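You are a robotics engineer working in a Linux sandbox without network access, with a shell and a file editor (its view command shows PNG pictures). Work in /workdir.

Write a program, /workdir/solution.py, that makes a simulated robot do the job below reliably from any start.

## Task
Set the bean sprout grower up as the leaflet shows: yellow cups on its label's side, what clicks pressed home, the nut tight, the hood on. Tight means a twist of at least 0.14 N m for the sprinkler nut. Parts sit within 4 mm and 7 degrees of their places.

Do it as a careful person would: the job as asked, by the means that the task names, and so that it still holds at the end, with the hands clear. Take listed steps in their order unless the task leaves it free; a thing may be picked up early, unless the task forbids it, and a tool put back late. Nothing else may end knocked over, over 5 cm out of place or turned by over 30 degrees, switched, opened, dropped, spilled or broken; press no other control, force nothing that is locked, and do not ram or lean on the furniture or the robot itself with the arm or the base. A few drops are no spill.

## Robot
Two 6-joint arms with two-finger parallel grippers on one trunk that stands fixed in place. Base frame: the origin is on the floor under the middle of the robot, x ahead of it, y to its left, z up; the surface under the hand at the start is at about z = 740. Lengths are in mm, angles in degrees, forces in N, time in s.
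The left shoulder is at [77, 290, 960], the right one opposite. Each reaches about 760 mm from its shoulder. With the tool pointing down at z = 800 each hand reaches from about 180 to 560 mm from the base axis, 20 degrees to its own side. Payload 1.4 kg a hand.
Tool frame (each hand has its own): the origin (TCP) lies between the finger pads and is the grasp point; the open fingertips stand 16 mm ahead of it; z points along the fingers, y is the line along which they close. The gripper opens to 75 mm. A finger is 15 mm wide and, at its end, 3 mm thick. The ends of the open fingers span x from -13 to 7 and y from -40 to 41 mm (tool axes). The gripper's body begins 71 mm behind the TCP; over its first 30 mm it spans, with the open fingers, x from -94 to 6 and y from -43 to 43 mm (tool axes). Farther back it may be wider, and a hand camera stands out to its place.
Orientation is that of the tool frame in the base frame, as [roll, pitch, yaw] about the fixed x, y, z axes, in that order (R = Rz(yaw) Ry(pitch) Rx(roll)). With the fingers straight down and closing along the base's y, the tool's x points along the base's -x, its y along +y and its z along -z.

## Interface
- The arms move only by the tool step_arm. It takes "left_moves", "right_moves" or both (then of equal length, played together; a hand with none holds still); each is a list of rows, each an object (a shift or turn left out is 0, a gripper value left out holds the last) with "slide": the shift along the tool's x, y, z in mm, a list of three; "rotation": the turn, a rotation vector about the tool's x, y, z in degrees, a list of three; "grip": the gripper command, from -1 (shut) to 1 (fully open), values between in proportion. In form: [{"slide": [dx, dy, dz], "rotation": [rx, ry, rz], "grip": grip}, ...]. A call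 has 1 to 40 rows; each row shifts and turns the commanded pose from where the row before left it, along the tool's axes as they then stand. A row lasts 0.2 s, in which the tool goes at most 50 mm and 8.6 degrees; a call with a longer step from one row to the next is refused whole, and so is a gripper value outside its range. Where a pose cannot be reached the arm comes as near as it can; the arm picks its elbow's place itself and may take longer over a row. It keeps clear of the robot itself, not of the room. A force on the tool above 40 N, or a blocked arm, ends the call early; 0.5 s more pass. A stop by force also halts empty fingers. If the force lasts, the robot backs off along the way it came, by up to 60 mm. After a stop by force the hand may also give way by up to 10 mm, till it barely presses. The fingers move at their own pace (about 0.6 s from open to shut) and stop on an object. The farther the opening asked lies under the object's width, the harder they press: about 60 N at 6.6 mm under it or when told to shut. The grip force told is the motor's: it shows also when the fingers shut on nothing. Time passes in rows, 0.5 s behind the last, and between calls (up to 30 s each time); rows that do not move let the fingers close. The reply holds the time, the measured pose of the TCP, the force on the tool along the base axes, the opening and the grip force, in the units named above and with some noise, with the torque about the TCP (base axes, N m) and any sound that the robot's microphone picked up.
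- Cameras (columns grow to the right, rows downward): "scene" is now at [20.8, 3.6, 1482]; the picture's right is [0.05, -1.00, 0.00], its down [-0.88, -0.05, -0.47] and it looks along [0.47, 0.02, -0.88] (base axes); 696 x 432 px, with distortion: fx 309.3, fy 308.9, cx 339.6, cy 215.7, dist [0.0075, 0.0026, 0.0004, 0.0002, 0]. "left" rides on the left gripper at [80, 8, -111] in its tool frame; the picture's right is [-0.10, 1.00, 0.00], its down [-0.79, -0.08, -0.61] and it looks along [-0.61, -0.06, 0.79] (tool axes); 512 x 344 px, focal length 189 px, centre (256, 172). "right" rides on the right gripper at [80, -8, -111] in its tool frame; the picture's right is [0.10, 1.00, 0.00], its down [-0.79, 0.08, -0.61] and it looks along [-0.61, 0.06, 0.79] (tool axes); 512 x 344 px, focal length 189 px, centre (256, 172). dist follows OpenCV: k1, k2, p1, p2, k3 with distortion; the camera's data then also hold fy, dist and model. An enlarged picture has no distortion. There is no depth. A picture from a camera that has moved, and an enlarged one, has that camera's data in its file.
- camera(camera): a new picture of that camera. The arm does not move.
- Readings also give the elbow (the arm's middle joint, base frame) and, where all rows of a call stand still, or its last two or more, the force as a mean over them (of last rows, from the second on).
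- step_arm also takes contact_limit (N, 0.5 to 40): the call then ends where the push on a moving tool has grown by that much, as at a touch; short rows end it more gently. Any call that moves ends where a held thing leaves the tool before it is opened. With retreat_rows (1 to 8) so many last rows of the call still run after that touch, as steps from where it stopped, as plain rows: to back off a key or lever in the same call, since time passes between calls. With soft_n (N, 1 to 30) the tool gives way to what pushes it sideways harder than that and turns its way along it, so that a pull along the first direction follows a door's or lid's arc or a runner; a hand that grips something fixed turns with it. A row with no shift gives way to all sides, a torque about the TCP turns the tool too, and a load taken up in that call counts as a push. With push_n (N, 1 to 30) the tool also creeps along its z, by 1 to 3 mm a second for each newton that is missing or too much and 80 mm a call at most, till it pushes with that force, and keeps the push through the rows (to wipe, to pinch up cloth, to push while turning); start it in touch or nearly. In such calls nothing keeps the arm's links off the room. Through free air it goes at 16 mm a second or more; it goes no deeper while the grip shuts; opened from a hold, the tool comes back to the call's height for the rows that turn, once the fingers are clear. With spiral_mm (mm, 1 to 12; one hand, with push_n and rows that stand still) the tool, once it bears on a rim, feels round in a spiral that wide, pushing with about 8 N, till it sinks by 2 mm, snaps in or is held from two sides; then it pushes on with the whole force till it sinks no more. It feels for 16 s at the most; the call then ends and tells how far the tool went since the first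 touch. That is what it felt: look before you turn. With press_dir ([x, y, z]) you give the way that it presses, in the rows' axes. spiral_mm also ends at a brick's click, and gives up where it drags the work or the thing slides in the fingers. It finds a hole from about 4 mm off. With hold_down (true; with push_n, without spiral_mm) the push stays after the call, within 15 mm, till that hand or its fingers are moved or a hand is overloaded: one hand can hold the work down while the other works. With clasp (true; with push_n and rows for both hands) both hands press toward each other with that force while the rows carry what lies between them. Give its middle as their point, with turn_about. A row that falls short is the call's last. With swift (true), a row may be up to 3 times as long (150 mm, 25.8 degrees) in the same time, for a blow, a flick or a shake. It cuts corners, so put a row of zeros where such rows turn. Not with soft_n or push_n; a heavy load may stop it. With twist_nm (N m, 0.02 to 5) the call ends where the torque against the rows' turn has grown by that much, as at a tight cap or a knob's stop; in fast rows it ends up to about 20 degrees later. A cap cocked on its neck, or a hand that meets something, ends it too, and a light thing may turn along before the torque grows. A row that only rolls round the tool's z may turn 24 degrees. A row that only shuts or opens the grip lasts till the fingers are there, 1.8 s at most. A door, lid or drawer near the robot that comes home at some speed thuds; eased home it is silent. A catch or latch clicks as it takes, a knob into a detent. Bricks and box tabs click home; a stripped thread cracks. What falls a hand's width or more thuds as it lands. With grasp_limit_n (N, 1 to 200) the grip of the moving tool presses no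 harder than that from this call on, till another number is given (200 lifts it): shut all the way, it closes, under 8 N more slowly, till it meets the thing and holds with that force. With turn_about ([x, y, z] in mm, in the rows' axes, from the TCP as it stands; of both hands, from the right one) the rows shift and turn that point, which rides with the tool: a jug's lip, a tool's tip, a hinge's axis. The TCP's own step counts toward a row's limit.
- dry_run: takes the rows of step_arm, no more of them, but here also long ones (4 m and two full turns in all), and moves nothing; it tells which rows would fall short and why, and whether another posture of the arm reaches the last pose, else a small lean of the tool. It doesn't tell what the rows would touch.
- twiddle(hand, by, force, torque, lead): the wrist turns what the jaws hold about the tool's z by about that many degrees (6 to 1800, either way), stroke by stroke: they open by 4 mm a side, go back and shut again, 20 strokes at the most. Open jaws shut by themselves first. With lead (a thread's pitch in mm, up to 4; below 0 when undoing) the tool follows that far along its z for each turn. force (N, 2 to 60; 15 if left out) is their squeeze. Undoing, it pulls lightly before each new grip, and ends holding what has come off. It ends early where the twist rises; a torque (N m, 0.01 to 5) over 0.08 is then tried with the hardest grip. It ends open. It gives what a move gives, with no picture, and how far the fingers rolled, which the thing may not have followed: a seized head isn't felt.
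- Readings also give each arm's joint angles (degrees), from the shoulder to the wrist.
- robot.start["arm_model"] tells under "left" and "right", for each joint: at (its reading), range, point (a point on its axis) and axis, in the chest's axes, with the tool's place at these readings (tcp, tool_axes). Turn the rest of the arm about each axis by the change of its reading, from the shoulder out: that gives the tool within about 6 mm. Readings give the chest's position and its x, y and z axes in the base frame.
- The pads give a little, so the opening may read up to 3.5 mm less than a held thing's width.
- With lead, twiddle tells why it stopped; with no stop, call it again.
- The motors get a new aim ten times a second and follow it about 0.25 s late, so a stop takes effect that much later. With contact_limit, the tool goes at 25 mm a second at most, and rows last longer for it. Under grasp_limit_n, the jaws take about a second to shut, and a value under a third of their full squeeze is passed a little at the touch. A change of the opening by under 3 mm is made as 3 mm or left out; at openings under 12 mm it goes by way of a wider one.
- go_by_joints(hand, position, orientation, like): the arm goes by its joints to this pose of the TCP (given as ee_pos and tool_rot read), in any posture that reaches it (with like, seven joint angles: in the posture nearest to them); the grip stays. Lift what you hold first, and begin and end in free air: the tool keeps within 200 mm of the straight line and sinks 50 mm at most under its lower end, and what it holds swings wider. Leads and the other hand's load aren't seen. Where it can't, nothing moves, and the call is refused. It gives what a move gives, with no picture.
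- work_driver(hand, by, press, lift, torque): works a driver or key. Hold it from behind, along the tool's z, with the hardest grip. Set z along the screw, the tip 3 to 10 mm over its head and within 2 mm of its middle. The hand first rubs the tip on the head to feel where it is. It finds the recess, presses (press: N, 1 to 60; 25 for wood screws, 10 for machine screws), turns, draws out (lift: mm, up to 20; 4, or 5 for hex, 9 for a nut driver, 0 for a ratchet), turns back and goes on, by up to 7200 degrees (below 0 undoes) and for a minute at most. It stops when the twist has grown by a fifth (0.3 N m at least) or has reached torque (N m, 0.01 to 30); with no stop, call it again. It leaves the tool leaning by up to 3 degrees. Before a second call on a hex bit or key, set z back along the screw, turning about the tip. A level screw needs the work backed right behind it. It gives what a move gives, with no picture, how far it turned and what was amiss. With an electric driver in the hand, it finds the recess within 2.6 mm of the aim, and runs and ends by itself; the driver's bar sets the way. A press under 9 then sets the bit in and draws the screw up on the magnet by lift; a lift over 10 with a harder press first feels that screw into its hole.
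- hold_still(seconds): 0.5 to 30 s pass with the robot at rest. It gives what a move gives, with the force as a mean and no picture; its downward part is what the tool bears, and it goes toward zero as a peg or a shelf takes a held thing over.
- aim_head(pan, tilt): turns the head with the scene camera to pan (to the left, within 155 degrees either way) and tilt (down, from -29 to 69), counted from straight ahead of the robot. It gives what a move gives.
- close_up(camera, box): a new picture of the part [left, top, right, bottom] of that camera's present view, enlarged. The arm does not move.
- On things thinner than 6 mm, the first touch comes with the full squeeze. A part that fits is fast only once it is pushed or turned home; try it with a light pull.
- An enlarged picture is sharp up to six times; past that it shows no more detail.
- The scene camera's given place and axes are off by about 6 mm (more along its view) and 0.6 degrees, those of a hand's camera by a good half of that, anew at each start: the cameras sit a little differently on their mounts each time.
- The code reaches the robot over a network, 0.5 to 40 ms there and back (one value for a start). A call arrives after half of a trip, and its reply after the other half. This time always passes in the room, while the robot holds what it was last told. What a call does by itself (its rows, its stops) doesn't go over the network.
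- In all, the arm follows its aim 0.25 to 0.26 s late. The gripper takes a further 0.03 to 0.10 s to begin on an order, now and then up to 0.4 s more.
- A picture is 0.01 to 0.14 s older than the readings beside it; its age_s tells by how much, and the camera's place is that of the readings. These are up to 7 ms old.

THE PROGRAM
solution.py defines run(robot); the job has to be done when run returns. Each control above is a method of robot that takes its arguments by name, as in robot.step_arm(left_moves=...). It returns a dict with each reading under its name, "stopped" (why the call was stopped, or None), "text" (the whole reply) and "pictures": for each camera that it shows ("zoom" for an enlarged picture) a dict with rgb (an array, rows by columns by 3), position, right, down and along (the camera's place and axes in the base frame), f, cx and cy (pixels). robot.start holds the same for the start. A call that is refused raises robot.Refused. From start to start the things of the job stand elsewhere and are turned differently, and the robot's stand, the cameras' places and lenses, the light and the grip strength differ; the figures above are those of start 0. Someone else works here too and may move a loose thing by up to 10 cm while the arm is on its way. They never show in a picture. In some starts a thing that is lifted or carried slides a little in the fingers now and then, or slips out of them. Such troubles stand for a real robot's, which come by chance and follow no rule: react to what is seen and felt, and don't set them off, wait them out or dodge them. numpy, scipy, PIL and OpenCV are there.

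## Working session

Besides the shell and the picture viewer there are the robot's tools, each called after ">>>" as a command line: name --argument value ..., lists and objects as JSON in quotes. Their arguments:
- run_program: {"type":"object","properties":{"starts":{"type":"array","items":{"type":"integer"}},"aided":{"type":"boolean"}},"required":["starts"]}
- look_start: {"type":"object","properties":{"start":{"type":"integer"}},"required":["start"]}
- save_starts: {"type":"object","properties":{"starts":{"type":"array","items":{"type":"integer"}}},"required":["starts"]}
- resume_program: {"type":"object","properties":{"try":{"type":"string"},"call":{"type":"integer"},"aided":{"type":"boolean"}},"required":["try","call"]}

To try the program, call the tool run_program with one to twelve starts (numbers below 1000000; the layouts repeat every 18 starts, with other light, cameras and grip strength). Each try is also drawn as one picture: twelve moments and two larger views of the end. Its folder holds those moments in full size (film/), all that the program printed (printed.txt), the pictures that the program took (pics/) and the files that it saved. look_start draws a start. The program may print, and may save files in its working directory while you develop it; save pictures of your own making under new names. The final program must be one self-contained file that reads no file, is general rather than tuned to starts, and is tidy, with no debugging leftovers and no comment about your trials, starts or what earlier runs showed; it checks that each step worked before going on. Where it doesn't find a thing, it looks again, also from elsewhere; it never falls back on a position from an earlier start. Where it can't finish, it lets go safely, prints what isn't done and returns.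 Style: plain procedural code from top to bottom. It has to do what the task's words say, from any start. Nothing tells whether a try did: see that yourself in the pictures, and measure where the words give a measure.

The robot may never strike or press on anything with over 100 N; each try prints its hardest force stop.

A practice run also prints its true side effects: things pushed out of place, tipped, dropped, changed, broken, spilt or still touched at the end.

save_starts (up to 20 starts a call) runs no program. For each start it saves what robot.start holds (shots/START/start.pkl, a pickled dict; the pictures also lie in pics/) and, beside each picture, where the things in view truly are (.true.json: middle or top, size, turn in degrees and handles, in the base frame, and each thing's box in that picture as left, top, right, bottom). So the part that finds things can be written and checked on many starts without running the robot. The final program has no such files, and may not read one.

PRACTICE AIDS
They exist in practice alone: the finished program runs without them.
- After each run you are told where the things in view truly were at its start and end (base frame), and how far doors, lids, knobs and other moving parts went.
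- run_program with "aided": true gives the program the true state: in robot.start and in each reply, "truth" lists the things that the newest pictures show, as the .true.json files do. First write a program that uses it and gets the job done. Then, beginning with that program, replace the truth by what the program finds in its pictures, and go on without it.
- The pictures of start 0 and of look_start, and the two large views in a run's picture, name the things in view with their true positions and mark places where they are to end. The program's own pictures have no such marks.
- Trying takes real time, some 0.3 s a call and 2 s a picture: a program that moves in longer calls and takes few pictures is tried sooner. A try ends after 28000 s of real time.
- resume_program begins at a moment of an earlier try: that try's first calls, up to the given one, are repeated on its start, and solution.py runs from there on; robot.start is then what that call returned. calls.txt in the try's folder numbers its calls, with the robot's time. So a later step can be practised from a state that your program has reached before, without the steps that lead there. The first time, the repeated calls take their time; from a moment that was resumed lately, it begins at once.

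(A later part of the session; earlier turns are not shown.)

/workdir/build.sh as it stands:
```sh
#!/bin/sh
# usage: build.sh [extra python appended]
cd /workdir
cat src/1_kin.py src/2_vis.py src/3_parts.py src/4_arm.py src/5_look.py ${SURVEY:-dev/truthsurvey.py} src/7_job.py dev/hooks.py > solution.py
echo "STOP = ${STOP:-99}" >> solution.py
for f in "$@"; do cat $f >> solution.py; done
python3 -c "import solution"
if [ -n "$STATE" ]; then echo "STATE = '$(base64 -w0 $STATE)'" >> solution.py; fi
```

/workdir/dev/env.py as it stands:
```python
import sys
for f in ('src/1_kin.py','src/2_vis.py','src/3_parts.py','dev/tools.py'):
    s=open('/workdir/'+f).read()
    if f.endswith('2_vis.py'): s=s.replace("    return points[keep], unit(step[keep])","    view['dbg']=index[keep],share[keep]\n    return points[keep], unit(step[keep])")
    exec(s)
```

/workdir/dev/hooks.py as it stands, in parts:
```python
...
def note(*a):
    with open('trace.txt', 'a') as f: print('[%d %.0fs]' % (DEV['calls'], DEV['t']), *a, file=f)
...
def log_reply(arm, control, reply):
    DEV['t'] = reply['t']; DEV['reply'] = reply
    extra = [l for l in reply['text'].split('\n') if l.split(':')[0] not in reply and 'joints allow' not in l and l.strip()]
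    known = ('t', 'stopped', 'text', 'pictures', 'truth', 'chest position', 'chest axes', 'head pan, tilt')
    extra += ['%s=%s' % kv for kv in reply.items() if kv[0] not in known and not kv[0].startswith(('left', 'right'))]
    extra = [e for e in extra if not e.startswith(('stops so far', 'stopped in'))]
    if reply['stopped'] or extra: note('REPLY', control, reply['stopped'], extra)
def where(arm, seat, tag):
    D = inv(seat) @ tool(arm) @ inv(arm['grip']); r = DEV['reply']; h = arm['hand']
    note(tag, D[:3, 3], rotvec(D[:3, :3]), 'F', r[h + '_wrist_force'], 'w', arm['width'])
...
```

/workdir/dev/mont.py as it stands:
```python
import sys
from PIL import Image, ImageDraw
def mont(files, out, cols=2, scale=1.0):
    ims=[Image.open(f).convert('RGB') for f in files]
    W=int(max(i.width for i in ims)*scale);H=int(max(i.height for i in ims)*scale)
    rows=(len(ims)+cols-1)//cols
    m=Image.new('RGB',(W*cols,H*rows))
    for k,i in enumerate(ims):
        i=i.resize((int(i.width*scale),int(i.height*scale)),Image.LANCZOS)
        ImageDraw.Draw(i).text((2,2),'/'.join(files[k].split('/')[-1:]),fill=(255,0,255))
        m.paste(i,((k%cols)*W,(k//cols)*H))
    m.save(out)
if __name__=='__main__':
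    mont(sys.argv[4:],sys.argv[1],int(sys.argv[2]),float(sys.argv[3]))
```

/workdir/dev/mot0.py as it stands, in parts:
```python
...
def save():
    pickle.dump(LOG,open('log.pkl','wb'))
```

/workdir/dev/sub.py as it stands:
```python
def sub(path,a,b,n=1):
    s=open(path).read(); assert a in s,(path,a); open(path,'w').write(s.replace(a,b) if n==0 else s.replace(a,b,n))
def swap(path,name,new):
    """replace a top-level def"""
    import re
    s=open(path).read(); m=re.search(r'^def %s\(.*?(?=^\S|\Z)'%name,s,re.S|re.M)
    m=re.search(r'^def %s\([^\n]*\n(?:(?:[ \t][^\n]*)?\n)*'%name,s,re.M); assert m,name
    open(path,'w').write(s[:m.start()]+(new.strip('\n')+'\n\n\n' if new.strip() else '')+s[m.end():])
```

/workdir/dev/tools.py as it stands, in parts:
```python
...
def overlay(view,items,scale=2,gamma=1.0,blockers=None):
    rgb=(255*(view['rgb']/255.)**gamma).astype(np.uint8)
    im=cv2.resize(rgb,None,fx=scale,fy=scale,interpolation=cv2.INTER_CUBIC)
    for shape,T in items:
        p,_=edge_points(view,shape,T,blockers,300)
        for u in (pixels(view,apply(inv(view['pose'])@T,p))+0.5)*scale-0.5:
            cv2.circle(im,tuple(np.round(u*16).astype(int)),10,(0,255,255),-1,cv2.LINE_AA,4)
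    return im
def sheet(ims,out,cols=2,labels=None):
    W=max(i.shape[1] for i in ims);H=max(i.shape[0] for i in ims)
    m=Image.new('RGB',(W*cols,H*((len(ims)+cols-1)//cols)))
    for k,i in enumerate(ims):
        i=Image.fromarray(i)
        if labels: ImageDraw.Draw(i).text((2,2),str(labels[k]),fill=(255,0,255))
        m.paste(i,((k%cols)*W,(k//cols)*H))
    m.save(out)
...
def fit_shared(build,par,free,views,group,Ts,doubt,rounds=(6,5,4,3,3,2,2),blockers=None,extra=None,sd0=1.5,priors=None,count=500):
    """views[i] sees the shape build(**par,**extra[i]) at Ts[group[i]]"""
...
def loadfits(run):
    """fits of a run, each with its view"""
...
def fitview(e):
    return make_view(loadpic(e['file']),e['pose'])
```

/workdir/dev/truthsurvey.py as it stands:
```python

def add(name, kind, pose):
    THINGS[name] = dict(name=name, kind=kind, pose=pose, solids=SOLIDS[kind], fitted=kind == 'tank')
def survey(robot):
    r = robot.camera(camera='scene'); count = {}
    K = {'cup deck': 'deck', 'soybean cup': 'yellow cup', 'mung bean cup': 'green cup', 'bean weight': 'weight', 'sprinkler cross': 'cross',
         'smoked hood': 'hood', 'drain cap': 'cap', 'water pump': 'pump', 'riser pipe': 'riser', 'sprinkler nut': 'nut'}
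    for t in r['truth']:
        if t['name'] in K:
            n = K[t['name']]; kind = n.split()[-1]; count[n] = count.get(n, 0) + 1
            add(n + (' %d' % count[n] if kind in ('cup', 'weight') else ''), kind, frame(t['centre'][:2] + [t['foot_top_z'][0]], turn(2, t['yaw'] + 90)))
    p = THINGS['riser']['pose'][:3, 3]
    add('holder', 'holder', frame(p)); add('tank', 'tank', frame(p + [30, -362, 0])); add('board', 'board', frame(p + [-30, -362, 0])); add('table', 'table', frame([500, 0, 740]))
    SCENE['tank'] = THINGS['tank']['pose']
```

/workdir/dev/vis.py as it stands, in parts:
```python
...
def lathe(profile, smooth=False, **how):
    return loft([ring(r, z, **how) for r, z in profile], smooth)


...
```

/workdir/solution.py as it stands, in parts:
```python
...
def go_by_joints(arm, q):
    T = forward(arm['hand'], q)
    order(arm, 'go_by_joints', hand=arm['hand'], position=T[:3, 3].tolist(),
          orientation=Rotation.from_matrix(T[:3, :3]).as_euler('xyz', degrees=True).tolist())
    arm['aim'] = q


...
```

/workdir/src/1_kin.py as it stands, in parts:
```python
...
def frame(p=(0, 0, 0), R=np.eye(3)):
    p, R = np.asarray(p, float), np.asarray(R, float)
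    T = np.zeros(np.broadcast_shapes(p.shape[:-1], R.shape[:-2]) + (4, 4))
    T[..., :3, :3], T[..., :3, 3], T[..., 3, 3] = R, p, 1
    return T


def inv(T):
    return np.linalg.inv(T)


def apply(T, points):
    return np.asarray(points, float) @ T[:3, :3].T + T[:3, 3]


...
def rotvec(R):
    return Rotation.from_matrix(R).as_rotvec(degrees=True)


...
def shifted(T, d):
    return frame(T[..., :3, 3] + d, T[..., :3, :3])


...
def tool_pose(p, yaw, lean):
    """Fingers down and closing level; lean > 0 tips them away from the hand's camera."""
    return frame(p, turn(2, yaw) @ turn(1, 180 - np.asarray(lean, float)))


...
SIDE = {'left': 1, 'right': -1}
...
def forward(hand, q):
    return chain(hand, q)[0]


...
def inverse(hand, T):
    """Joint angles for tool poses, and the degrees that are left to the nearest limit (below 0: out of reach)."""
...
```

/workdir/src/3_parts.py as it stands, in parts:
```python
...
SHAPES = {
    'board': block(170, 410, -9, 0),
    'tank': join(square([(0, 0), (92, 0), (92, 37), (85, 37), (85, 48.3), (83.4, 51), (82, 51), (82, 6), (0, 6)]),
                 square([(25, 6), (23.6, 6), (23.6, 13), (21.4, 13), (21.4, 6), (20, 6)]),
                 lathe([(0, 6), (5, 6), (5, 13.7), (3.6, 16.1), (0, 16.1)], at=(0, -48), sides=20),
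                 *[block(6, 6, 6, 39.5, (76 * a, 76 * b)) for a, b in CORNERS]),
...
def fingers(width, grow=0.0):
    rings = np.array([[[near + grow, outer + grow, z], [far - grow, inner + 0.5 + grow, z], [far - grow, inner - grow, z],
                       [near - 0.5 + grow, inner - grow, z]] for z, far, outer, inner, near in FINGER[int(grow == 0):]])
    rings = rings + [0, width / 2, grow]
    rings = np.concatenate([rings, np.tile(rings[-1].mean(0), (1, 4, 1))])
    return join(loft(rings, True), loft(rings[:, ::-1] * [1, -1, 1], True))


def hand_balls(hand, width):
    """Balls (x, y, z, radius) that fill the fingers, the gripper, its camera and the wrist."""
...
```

```bash
cd /workdir && cat > /tmp/e.py <<'E'
exec(open('/workdir/dev/sub.py').read())
sub('/workdir/dev/hooks.py',"    known = (","""    if np.abs(arm['q'] - arm['aim']).max() > 8 and control == 'step_arm':
        note('LAG', arm['q'], arm['aim'], [l for l in reply['text'].split('\\n') if not l.startswith(('left', 'right', 'chest', 'head'))], reply[arm['hand'] + '_wrist_force'])
    known = (""")
E
python3 /tmp/e.py; cat > /tmp/x.py <<'E'
def sight_grower(*a, **k): raise SystemExit
E
STOP=13 STATE=runs/014_start1/state_0194_green_cup_2.pkl ./build.sh /tmp/x.py
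```

```text
(no output)
```

>>> resume_program --try "014_start1" --call 194

```text
start 1: the program ran to its end; ended at 283 s after 15 calls; force stops 0; side effects: sprout cup2 is still touched; picture: runs/015_start1/film.png
truly, at the start (base frame, mm): cup deck middle [430.0, 225.0, 764.0], turned -90.0 degrees; soybean cup middle [322.0, 474.0, 767.0], turned -67.0 degrees; bean weight middle [257.0, 168.0, 764.0], turned -63.0 degrees; soybean cup middle [255.0, -160.0, 776.0], turned -90.0 degrees; bean weight middle [255.0, 78.0, 764.0], turned -90.0 degrees; mung bean cup middle [287.0, -250.0, 776.0], turned -13.0 degrees; bean weight middle [255.0, 1.0, 764.0], turned -90.0 degrees; mung bean cup middle [265.0, 291.0, 776.0], turned -123.0 degrees; bean weight middle [216.0, -71.0, 764.0], turned -149.0 degrees; sprinkler cross middle [255.0, -355.0, 762.0], turned -90.0 degrees; smoked hood middle [430.0, -222.0, 813.0], turned -90.0 degrees; drain cap middle [340.0, -355.0, 759.0], turned -90.0 degrees; water pump middle [588.0, 330.0, 755.0], turned -108.0 degrees; riser pipe middle [400.0, 362.0, 802.0], turned -90.0 degrees; sprinkler nut middle [470.0, -392.0, 756.0], turned -63.0 degrees; grey sprouter board middle [370.0, 0.0, 754.0], turned -90.0 degrees
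truly, at the end (base frame, mm): cup deck middle [430.0, -1.0, 804.0], turned -90.0 degrees; soybean cup middle [322.0, 474.0, 767.0], turned -67.0 degrees; bean weight middle [257.0, 168.0, 764.0], turned -63.0 degrees; soybean cup middle [255.0, -160.0, 776.0], turned -90.0 degrees; bean weight middle [255.0, 78.0, 764.0], turned -90.0 degrees; mung bean cup middle [268.0, -254.0, 832.0], turned -13.0 degrees; bean weight middle [255.0, 1.0, 764.0], turned -90.0 degrees; mung bean cup middle [469.0, 40.0, 809.0], turned -117.0 degrees; bean weight middle [216.0, -71.0, 764.0], turned -149.0 degrees; sprinkler cross middle [255.0, -355.0, 762.0], turned -90.0 degrees; smoked hood middle [430.0, -222.0, 813.0], turned -90.0 degrees; drain cap middle [430.0, -48.0, 765.0], turned 18.0 degrees; water pump middle [430.0, 0.0, 770.0], turned -90.0 degrees; riser pipe middle [430.0, 0.0, 829.0], turned -143.0 degrees; sprinkler nut middle [470.0, -392.0, 756.0], turned -63.0 degrees; grey sprouter board middle [370.0, 0.0, 754.0], turned -90.0 degrees
```

```bash
cd /workdir && tail -8 runs/015_start1/trace.txt | cut -c1-900; cat runs/015_start1/printed.txt | tail -5
```

```text
[202 277s] miss [ 7.87 -0.55 -5.13]
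[203 279s] width 52.8
[205 281s] v003 load 0.54 [0.65 0.05 0.02] [-0.03  0.15 -0.02] [0.2  0.45 0.27 1.01 0.17 2.33] 52.8 14.7
[206 281s] v004 load 0.58 [0.48 1.22 0.18] [2.49 0.14 6.  ] [0.23 0.55 0.33 1.3  0.22 2.92] 52.8 14.7
[206 281s] travel right [456.29 -41.85 867.86] len 442 lack 0.0
[207 282s] LAG [ 13.68 -20.87 150.68  27.02  -3.49  -9.72] [ 35.61  42.51  80.47  38.71 -15.16 -40.61] ['t: 282.4'] [0.2, -1.7, -2.4]
[208 282s] v005 load 0.54 [ 0.28  0.06 -0.36] [0.33 0.08 0.72] [0.22 0.47 0.3  1.16 0.18 2.58] 52.8 15.1
[209 282s] v006 load 0.57 [-0.23  0.01  0.27] [-0.38 -0.1  -0.46] [0.24 0.53 0.35 1.27 0.22 2.91] 52.8 15.1
```

```bash
cd /workdir && cat src/1_kin.py > solution.py && cat >> solution.py <<'E'
import pickle
def told_pose(reply, hand):
    return frame(reply[hand + '_ee_pos'], Rotation.from_euler('xyz', reply[hand + '_tool_rot'], degrees=True).as_matrix())
def run(robot):
    hand='right'
    q0=np.array([13.2,0,130,25,-2,-6.])
    T=forward(hand,q0)
    r=robot.go_by_joints(hand=hand,position=(T[:3,3]+[0,0,60]).tolist(),orientation=Rotation.from_matrix(T[:3,:3]).as_euler('xyz',degrees=True).tolist())
    A=shifted(T,[0,0,60])
    for q in ([13,-10,153,14,-2,-6],[13,-22,150,28,-2,-7],[13,-30,150,36,-2,-7],[13,-30,140,46,-2,-7],[13,-22,165,14,-2,-7],[13,-10,165,4,-2,-7],[13,-45,140,60,-2,-7],[13,-22,150,48,-2,-7]):
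        S=inv(A)@forward(hand,np.array(q,float))
        r=robot.dry_run(right_moves=[dict(slide=S[:3,3].tolist(),rotation=rotvec(S[:3,:3]).tolist())])
        print(q,forward(hand,np.array(q,float))[:3,3].round(),r['text'][:400], [k for k in r if k not in('text','pictures')][:8])
E
```

```text
(no output)
```

>>> run_program --starts '[1]'

```text
start 1: the program ran to its end; ended at 1 s after 9 calls; force stops 0; side effects: none; picture: runs/016_start1/film.png
truly, at the start (base frame, mm): cup deck middle [430.0, 225.0, 764.0], turned -90.0 degrees; soybean cup middle [322.0, 474.0, 767.0], turned -67.0 degrees; bean weight middle [257.0, 168.0, 764.0], turned -63.0 degrees; soybean cup middle [255.0, -160.0, 776.0], turned -90.0 degrees; bean weight middle [255.0, 78.0, 764.0], turned -90.0 degrees; mung bean cup middle [287.0, -250.0, 776.0], turned -13.0 degrees; bean weight middle [255.0, 1.0, 764.0], turned -90.0 degrees; mung bean cup middle [265.0, 291.0, 776.0], turned -123.0 degrees; bean weight middle [216.0, -71.0, 764.0], turned -149.0 degrees; sprinkler cross middle [255.0, -355.0, 762.0], turned -90.0 degrees; smoked hood middle [430.0, -222.0, 813.0], turned -90.0 degrees; drain cap middle [340.0, -355.0, 759.0], turned -90.0 degrees; water pump middle [588.0, 330.0, 755.0], turned -108.0 degrees; riser pipe middle [400.0, 362.0, 802.0], turned -90.0 degrees; sprinkler nut middle [470.0, -392.0, 756.0], turned -63.0 degrees; grey sprouter board middle [370.0, 0.0, 754.0], turned -90.0 degrees
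truly, at the end (base frame, mm): cup deck middle [430.0, 225.0, 764.0], turned -90.0 degrees; soybean cup middle [322.0, 474.0, 767.0], turned -67.0 degrees; bean weight middle [257.0, 168.0, 764.0], turned -63.0 degrees; soybean cup middle [255.0, -160.0, 776.0], turned -90.0 degrees; bean weight middle [255.0, 78.0, 764.0], turned -90.0 degrees; mung bean cup middle [287.0, -250.0, 776.0], turned -13.0 degrees; bean weight middle [255.0, 1.0, 764.0], turned -90.0 degrees; mung bean cup middle [265.0, 291.0, 776.0], turned -123.0 degrees; bean weight middle [216.0, -71.0, 764.0], turned -149.0 degrees; sprinkler cross middle [255.0, -355.0, 762.0], turned -90.0 degrees; smoked hood middle [430.0, -222.0, 813.0], turned -90.0 degrees; drain cap middle [340.0, -355.0, 759.0], turned -90.0 degrees; water pump middle [588.0, 330.0, 755.0], turned -108.0 degrees; riser pipe middle [400.0, 362.0, 802.0], turned -90.0 degrees; sprinkler nut middle [470.0, -392.0, 756.0], turned -63.0 degrees; grey sprouter board middle [370.0, 0.0, 754.0], turned -90.0 degrees
[13, -10, 153, 14, -2, -6] [ 278. -251.  822.] every row is in reach ['stopped', 'every row is in reach']
[13, -22, 150, 28, -2, -7] [ 264. -253.  864.] every row is in reach ['stopped', 'every row is in reach']
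[13, -30, 150, 36, -2, -7] [ 244. -258.  881.] right hand would fall short: row 1 (row 1: the arm would meet the robot's body; short by 27.0 mm and 0.0 degrees; no clear posture reaches the last pose from here; it does with the tool turned by [-11.0, 10.0, -4.0] degrees about the base axes) ['stopped', 'right hand would fall short']
[13, -30, 140, 46, -2, -7] [ 252. -256.  924.] every row is in reach ['stopped', 'every row is in reach']
[13, -22, 165, 14, -2, -7] [ 226. -262.  807.] right hand would fall short: row 1 (row 1: the arm would meet the robot's body; short by 20.0 mm and 0.0 degrees; no clear posture reaches the last pose from here; it does with the tool turned by [-11.0, 10.0, -4.0] degrees about the base axes) ['stopped', 'right hand would fall short']
[13, -10, 165, 4, -2, -7] [ 233. -260.  783.] right hand would fall short: row 1 (row 1: the arm would meet the robot's body; short by 15.0 mm and 0.0 degrees; no clear posture reaches the last pose from here; it does with the tool turned by [-11.0, 10.0, -4.0] degrees about the base axes) ['stopped', 'right hand would fall short']
[13, -45, 140, 60, -2, -7] [ 201. -268.  949.] right hand would fall short: row 1 (row 1: the arm would meet the robot's body; short by 35.0 mm and 0.0 degrees; no clear posture reaches the last pose from here; it does with the tool turned by [-11.0, 10.0, -4.0] degrees about the base axes) ['stopped', 'right hand would fall short']
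[13, -22, 150, 48, -2, -7] [ 182. -272.  858.] right hand would fall short: row 1 (row 1: the arm would meet the robot's body; short by 64.0 mm and 6.0 degrees; no clear posture reaches the last pose from here; it does with the tool turned by [-23.0, 19.0, -2.0] degrees about the base axes) ['stopped', 'right hand would fall short']
```

```bash
cd /workdir && cat src/1_kin.py > solution.py && cat >> solution.py <<'E'
import pickle,time
def run(robot):
    rng=np.random.default_rng(int(abs(robot.start['left_ee_pos'][0])*1000+abs(robot.start['right_ee_pos'][1])*10))
    for h in SIDE:
        robot.go_by_joints(hand=h,position=[230,480*SIDE[h],1020],orientation=[180,0,180])
    out=[]
    for hand in SIDE:
        A=tool_pose([380,250*SIDE[hand],930],0,15)
        robot.go_by_joints(hand=hand,position=A[:3,3].tolist(),orientation=Rotation.from_matrix(A[:3,:3]).as_euler('xyz',degrees=True).tolist())
        n=0
        while n<330:
            near=rng.random()<0.75
            p=[rng.uniform(150,330) if near else rng.uniform(150,700),SIDE[hand]*rng.uniform(-120,560),rng.uniform(750,1020)]
            T=tool_pose(p,rng.uniform(-130,130),rng.uniform(-35,70))
            q,room=inverse(hand,T)
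            if room<3: continue
            S=inv(A)@T
            r=robot.dry_run(**{hand+'_moves':[dict(slide=S[:3,3].tolist(),rotation=rotvec(S[:3,:3]).tolist())]})
            out.append((hand,q,r['text'][:260])); n+=1
        robot.go_by_joints(hand=hand,position=[230,480*SIDE[hand],1020],orientation=[180,0,180])
    pickle.dump(out,open('dry.pkl','wb'))
E
```

```text
(no output)
```

>>> run_program --starts '[1,4]' --aided true

```text
start 1: the program ran to its end; ended at 15 s after 666 calls; force stops 0; side effects: none; picture: runs/017_start1/film.png
truly, at the start (base frame, mm): cup deck middle [430.0, 225.0, 764.0], turned -90.0 degrees; soybean cup middle [322.0, 474.0, 767.0], turned -67.0 degrees; bean weight middle [257.0, 168.0, 764.0], turned -63.0 degrees; soybean cup middle [255.0, -160.0, 776.0], turned -90.0 degrees; bean weight middle [255.0, 78.0, 764.0], turned -90.0 degrees; mung bean cup middle [287.0, -250.0, 776.0], turned -13.0 degrees; bean weight middle [255.0, 1.0, 764.0], turned -90.0 degrees; mung bean cup middle [265.0, 291.0, 776.0], turned -123.0 degrees; bean weight middle [216.0, -71.0, 764.0], turned -149.0 degrees; sprinkler cross middle [255.0, -355.0, 762.0], turned -90.0 degrees; smoked hood middle [430.0, -222.0, 813.0], turned -90.0 degrees; drain cap middle [340.0, -355.0, 759.0], turned -90.0 degrees; water pump middle [588.0, 330.0, 755.0], turned -108.0 degrees; riser pipe middle [400.0, 362.0, 802.0], turned -90.0 degrees; sprinkler nut middle [470.0, -392.0, 756.0], turned -63.0 degrees; grey sprouter board middle [370.0, 0.0, 754.0], turned -90.0 degrees
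truly, at the end (base frame, mm): cup deck middle [430.0, 225.0, 764.0], turned -90.0 degrees; soybean cup middle [322.0, 474.0, 767.0], turned -67.0 degrees; bean weight middle [257.0, 168.0, 764.0], turned -63.0 degrees; soybean cup middle [255.0, -160.0, 776.0], turned -90.0 degrees; bean weight middle [255.0, 78.0, 764.0], turned -90.0 degrees; mung bean cup middle [287.0, -250.0, 776.0], turned -13.0 degrees; bean weight middle [255.0, 1.0, 764.0], turned -90.0 degrees; mung bean cup middle [265.0, 291.0, 776.0], turned -123.0 degrees; bean weight middle [216.0, -71.0, 764.0], turned -149.0 degrees; sprinkler cross middle [255.0, -355.0, 762.0], turned -90.0 degrees; smoked hood middle [430.0, -222.0, 813.0], turned -90.0 degrees; drain cap middle [340.0, -355.0, 759.0], turned -90.0 degrees; water pump middle [588.0, 330.0, 755.0], turned -108.0 degrees; riser pipe middle [400.0, 362.0, 802.0], turned -90.0 degrees; sprinkler nut middle [470.0, -392.0, 756.0], turned -63.0 degrees; blue shorts middle [570.0, 541.0, 777.0], its own corners (two of the hem, then the upper outer ends) [[559.0, 496.0, 745.0], [689.0, 505.0, 745.0], [688.0, 609.0, 750.0], [540.0, 635.0, 746.0]], the middle of its top edge [645.0, 562.0, 745.0], 18% lying open

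start 4: the program ran to its end; ended at 22 s after 666 calls; force stops 0; side effects: none; picture: runs/017_start4/film.png
truly, at the start (base frame, mm): cup deck middle [430.0, 325.0, 764.0], turned -90.0 degrees; soybean cup middle [268.0, 502.0, 776.0], turned -43.0 degrees; bean weight middle [201.0, 245.0, 764.0], turned -75.0 degrees; soybean cup middle [255.0, -60.0, 776.0], turned -90.0 degrees; bean weight middle [227.0, 176.0, 764.0], turned -111.0 degrees; mung bean cup middle [290.0, -145.0, 776.0], turned 174.0 degrees; bean weight middle [255.0, 101.0, 764.0], turned -90.0 degrees; mung bean cup middle [255.0, 340.0, 776.0], turned -90.0 degrees; bean weight middle [288.0, 25.0, 764.0], turned -4.0 degrees; sprinkler cross middle [255.0, -255.0, 762.0], turned -90.0 degrees; smoked hood middle [430.0, -122.0, 813.0], turned -90.0 degrees; drain cap middle [441.0, -296.0, 759.0], turned 102.0 degrees; water pump middle [575.0, 385.0, 755.0], turned 75.0 degrees; riser pipe middle [400.0, 462.0, 802.0], turned -90.0 degrees; sprinkler nut middle [509.0, -304.0, 756.0], turned 88.0 degrees; grey sprouter board middle [370.0, 100.0, 754.0], turned -90.0 degrees
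truly, at the end (base frame, mm): cup deck middle [430.0, 325.0, 764.0], turned -90.0 degrees; soybean cup middle [268.0, 502.0, 776.0], turned -43.0 degrees; bean weight middle [201.0, 245.0, 764.0], turned -75.0 degrees; soybean cup middle [255.0, -60.0, 776.0], turned -90.0 degrees; bean weight middle [227.0, 176.0, 764.0], turned -111.0 degrees; mung bean cup middle [290.0, -145.0, 776.0], turned 174.0 degrees; bean weight middle [255.0, 101.0, 764.0], turned -90.0 degrees; mung bean cup middle [255.0, 340.0, 776.0], turned -90.0 degrees; bean weight middle [288.0, 25.0, 764.0], turned -4.0 degrees; sprinkler cross middle [255.0, -255.0, 762.0], turned -90.0 degrees; smoked hood middle [430.0, -122.0, 813.0], turned -90.0 degrees; drain cap middle [441.0, -296.0, 759.0], turned 102.0 degrees; water pump middle [575.0, 385.0, 755.0], turned 75.0 degrees; riser pipe middle [400.0, 462.0, 802.0], turned -90.0 degrees; sprinkler nut middle [509.0, -304.0, 756.0], turned 88.0 degrees; blue shorts middle [569.0, 642.0, 777.0], its own corners (two of the hem, then the upper outer ends) [[559.0, 596.0, 745.0], [689.0, 605.0, 745.0], [687.0, 710.0, 750.0], [539.0, 735.0, 746.0]], the middle of its top edge [645.0, 662.0, 745.0], 18% lying open
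```

```bash
cd /workdir && cat > /tmp/a.py <<'E'
exec(open('/workdir/dev/env.py').read())
import re,collections
import cv2
D=pickle.load(open('runs/017_start1/dry.pkl','rb'))+pickle.load(open('runs/017_start4/dry.pkl','rb'))
def why(t):
    m=re.search(r'row 1: ([^;]*);',t); return m.group(1) if m else t[:40]
print(collections.Counter(why(t) for h,q,t in D))
im=np.full((700,1400,3),255,np.uint8)
for h,q,t in D:
    T=forward(h,q);c=apply(T,[90,9*SIDE[h],-121]);w=why(t)
    col=(0,160,0) if 'every' in w else (255,0,0) if 'body' in w else (0,0,255)
    cv2.circle(im,(int(c[0]*1.5+50),int(600-SIDE[h]*c[1]*0.9-50)),3,col,-1)
    if 150<SIDE[h]*c[1]<450: cv2.circle(im,(int(c[0]*1.5+750),int(700-(c[2]-750)*1.5)),3,col,-1)
Image.fromarray(im).save('/tmp/m.png')
for h,q,t in D:
    if 'every' not in t and 'body' not in t: print(h,q.round(),t[35:150])
E
python3 /tmp/a.py | head -30
```

```text
Counter({'every row is in reach': 1089, "the arm would meet the robot's body": 231})
```

View /tmp/m.png

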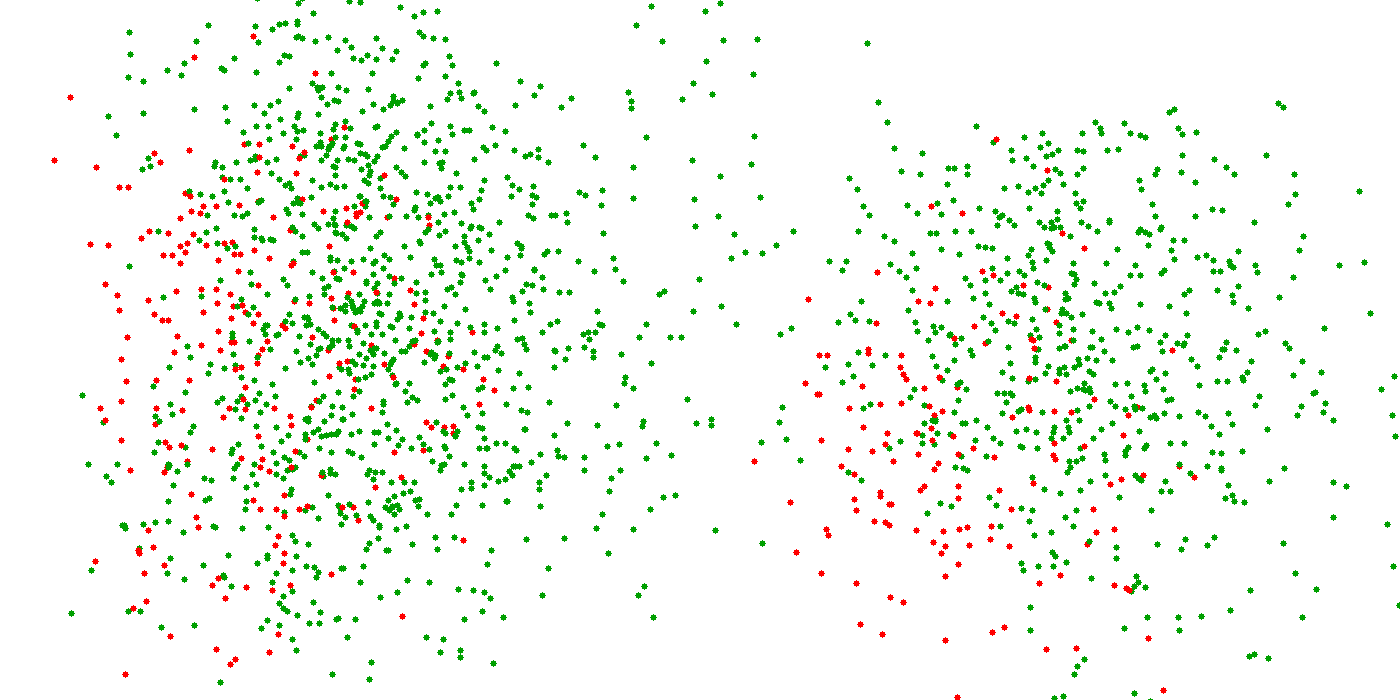

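```bash
cd /workdir && cat > /tmp/a.py <<'E'
exec(open('/workdir/dev/env.py').read())
from scipy.optimize import differential_evolution, minimize
D=pickle.load(open('runs/017_start1/dry.pkl','rb'))+pickle.load(open('runs/017_start4/dry.pkl','rb'))
y=np.array(['body' in t for h,q,t in D])
B=hand_balls('left',75); B=B[(B[:,2]<-40)|(B[:,2]>14)]
P=[]
for h,q,t in D:
    b=B.copy(); b[:,1]*=SIDE[h]
    p=apply(forward(h,q),b[:,:3]); p[:,1]*=SIDE[h]; P.append(p)
P=np.array(P);r=B[:,3]
def box(P,x1,y1,z0,z1):
    u=np.stack([P[...,0]-x1,np.abs(P[...,1])-y1,np.maximum(P[...,2]-z1,z0-P[...,2])],-1)
    return np.linalg.norm(np.maximum(u,0),axis=-1)+np.minimum(u.max(-1),0)
def cyl(P,R,z0,z1):
    u=np.stack([np.hypot(P[...,0]-60,P[...,1]-300)-R,np.maximum(P[...,2]-z1,z0-P[...,2])],-1)
    return np.linalg.norm(np.maximum(u,0),axis=-1)+np.minimum(u.max(-1),0)
def g(p):
    return np.minimum((box(P,*p[:4])-r).min(1),(cyl(P,*p[4:7])-r).min(1))
def loss(p): return np.logaddexp(0,np.clip(g(p)/4,-8,8)*np.where(y,1,-1)).sum()
best=None
for p0 in ([120,360,840,890,70,890,1000],[100,360,700,890,60,800,980],[150,400,860,900,60,880,1000]):
    o=minimize(loss,p0,method='Powell',options=dict(maxfev=900)); G=g(o.x); print(o.x,o.fun,((G<0)!=y).sum())
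    if best is None or o.fun<best.fun: best=o
G=g(best.x)
for k in np.argsort(-np.where(y,G,-G))[:14]: print(y[k],G[k].round(),D[k][0],D[k][1].round(),forward(D[k][0],D[k][1])[:3,3].round(),D[k][2][80:125])
E
timeout 500 python3 /tmp/a.py
```

```text
[ 161.86  443.41  770.98  859.77   58.44  889.62 1012.72] 72.83469064591446 25
[ 160.48  447.49  700.    860.43   57.67  800.   1013.44] 77.12734049669461 29
[ 161.18  443.52  401.94  859.88   58.99  890.23 1012.56] 75.64283811094077 25
True 31.0 right [-94.  14. 160. -23.  53.  54.] [ 154. -557.  792.] short by 152.0 mm and 19.0 degrees; another p
True 14.0 left [ 88. -32. 153.  53. -45. -81.] [153. 434. 888.] hort by 146.0 mm and 15.0 degrees; another po
True 11.0 right [-52.  10. 152.  -1. -21. -47.] [ 188. -509.  767.] short by 71.0 mm and 20.0 degrees; another po
False -10.0 left [ 15. -63. 143.  48. -35. -25.] [ 241.  265. 1012.] 
True 10.0 right [ 47. -14. 149.  25.   2.   6.] [ 204. -146.  842.] short by 5.0 mm and 1.0 degrees; no clear pos
False -9.0 right [ 33. -28. 163.   7. -53. -46.] [ 299. -280.  887.] 
True 8.0 right [-55. -62. 152.  25.   1.   0.] [ 193. -489. 1002.] short by 87.0 mm and 20.0 degrees; another po
False -6.0 right [  70.   36.   92.   69.  -45. -113.] [267.   6. 855.] 
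True 6.0 right [ 51.  45. 152. -83.  26.  11.] [249.  37. 763.] short by 7.0 mm and 2.0 degrees; no clear pos
True 5.0 left [-70.  -6. 147.  22.  28.  58.] [186.  93. 835.] hort by 6.0 mm and 0.0 degrees; no clear post
False -4.0 left [-23. -52. 143.  36.   3.   2.] [268. 221. 997.] 
False -4.0 left [ 38.  18. 137.  10.  -7. -26.] [284. 470. 771.] 
True 4.0 right [-41.  19. 133.  48.  -6.  15.] [ 158. -421.  813.] short by 41.0 mm and 6.0 degrees; no clear po
False -4.0 left [-58.   6. 138.  -4.  25.  27.] [294.  26. 852.] 
```

```bash
cd /workdir && ls runs/ | tr '\n' ' '; ls runs/001*/pics runs/002*/pics | head -40 | tr '\n' ' '; python3 dev/mont.py /tmp/m.jpg 2 1.0 runs/014_start1/v012_near.jpg runs/014_start1/v013_load.jpg runs/014_start1/v019_load.jpg runs/014_start1/v022_placed.jpg
```

```text
002_start1 003_start0 004_start0 005_start0 006_start0 006_start15 006_start3 007_start0 007_start14 007_start15 007_start16 007_start17 007_start2 007_start3 007_start4 007_start6 007_start7 007_start9 008_start0 008_start3 009_start1 010_start1 011_start1 012_start1 013_start1 014_start1 015_start1 016_start1 017_start1 017_start4 runs/002_start1/pics: 000_left.json 000_left.png 000_right.json 000_right.png 000_scene.json 000_scene.png ls: cannot access 'runs/001*/pics': No such file or directory
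```

View /tmp/m.jpg

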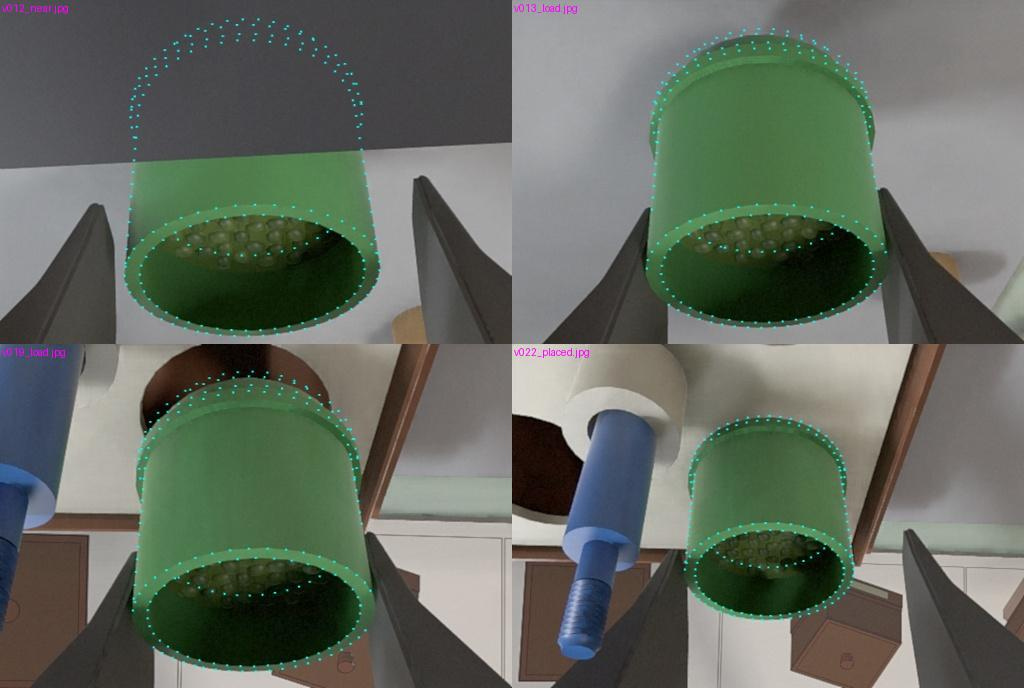

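```bash
cd /workdir && cat > /tmp/a.py <<'E'
exec(open('/workdir/dev/env.py').read())
F=loadfits('runs/014_start1')
def build(r0,z0,z1,rf,R,ri,H): return lathe([(0,0),(r0,0),(r0,z0),(rf,z0),(rf,z1),(R,z1),(R,H),(ri,H),(ri,20),(0,20)])
views=[];Ts=[];bl=[]
for n,h,name in ((13,'left','green cup 2'),(15,'left','green cup 2'),(19,'left','green cup 2'),(25,'right','green cup 1'),(27,'right','green cup 1'),(22,'left','green cup 2')):
    e=F[n];v=fitview(e);views.append(v);Ts.append(e['things'][name][1] if e['tag']=='load' else e['T']);a=e['arms'][h]
    b=apply(a['tool'],fingers(a['width'],0.8)['faces'])
    if n==22: b=np.concatenate([b,apply(e['things']['deck'][1],SHAPES['deck']['faces'])])
    bl.append(b)
par,T2=fit_shared(build,dict(r0=25,z0=12,z1=15,rf=29,R=27.3,ri=24.15,H=55),['r0','z0','z1','rf','ri'],views,list(range(6)),[T.copy() for T in Ts],[1,1,1,1,1,1],blockers=bl,rounds=(6,5,4,3,3,2,2,2))
par,T2=fit_shared(build,par,['r0','z0','z1','R','ri'],views,list(range(6)),T2,[1,1,1,1,1,1],blockers=bl,rounds=(3,2,2,2))
print([((inv(a)@b)[:3,3]) for a,b in zip(Ts,T2)])
sheet([overlay(v,[(build(**par),T)],1,0.8,b) for v,T,b in zip(views,T2,bl)],'/tmp/m.jpg',3)
E
python3 /tmp/a.py; ls runs/003_start0/pics | tr '\n' ' '
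```

```text
r0=22.97(0.12) z0=11.37(0.12) z1=15.46(0.09) rf=29.33(0.05) ri=24.09(0.04) score 0.79 min 0.69
r0=22.92(0.11) z0=11.40(0.13) z1=15.51(0.09) R=27.34(0.04) ri=24.11(0.05) score 0.79 min 0.70
[array([-0.47, -0.4 ,  0.52]), array([-0.85, -0.55,  0.41]), array([-0.82, -0.43,  0.38]), array([-0.61,  1.45,  0.28]), array([-0.43,  0.78,  0.38]), array([ 0.31,  0.08, -0.45])]
000_left.json 000_left.png 000_right.json 000_right.png 000_scene.json 000_scene.png 004_scene.json 004_scene.png 005_zoom.json 005_zoom.png 006_zoom.json 006_zoom.png 007_zoom.json 007_zoom.png 008_zoom.json 008_zoom.png 009_zoom.json 009_zoom.png 010_zoom.json 010_zoom.png 011_zoom.json 011_zoom.png 012_zoom.json 012_zoom.png 
```

View /tmp/m.jpg

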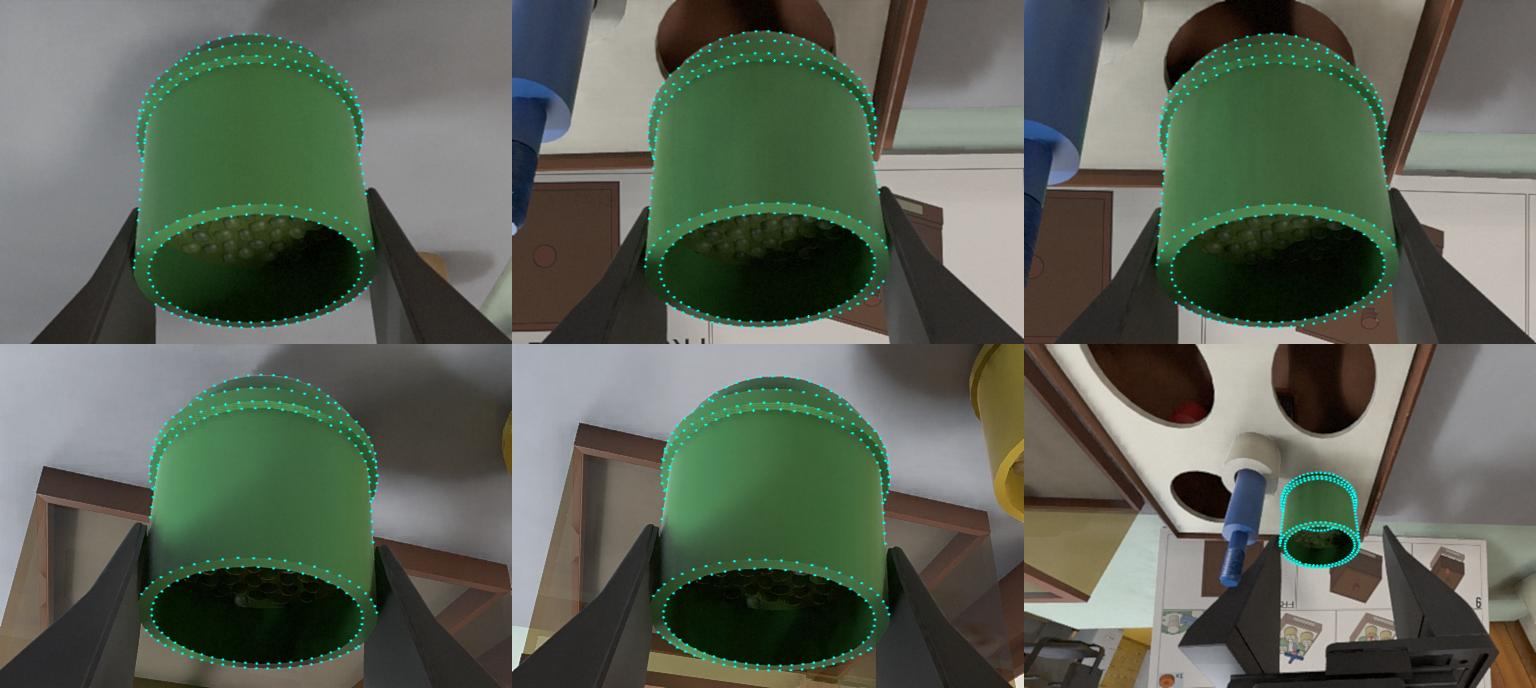

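```bash
cd /workdir && python3 dev/mont.py /tmp/m.jpg 2 1.0 runs/003_start0/pics/00[5-8]_zoom.png
```

```text
(no output)
```

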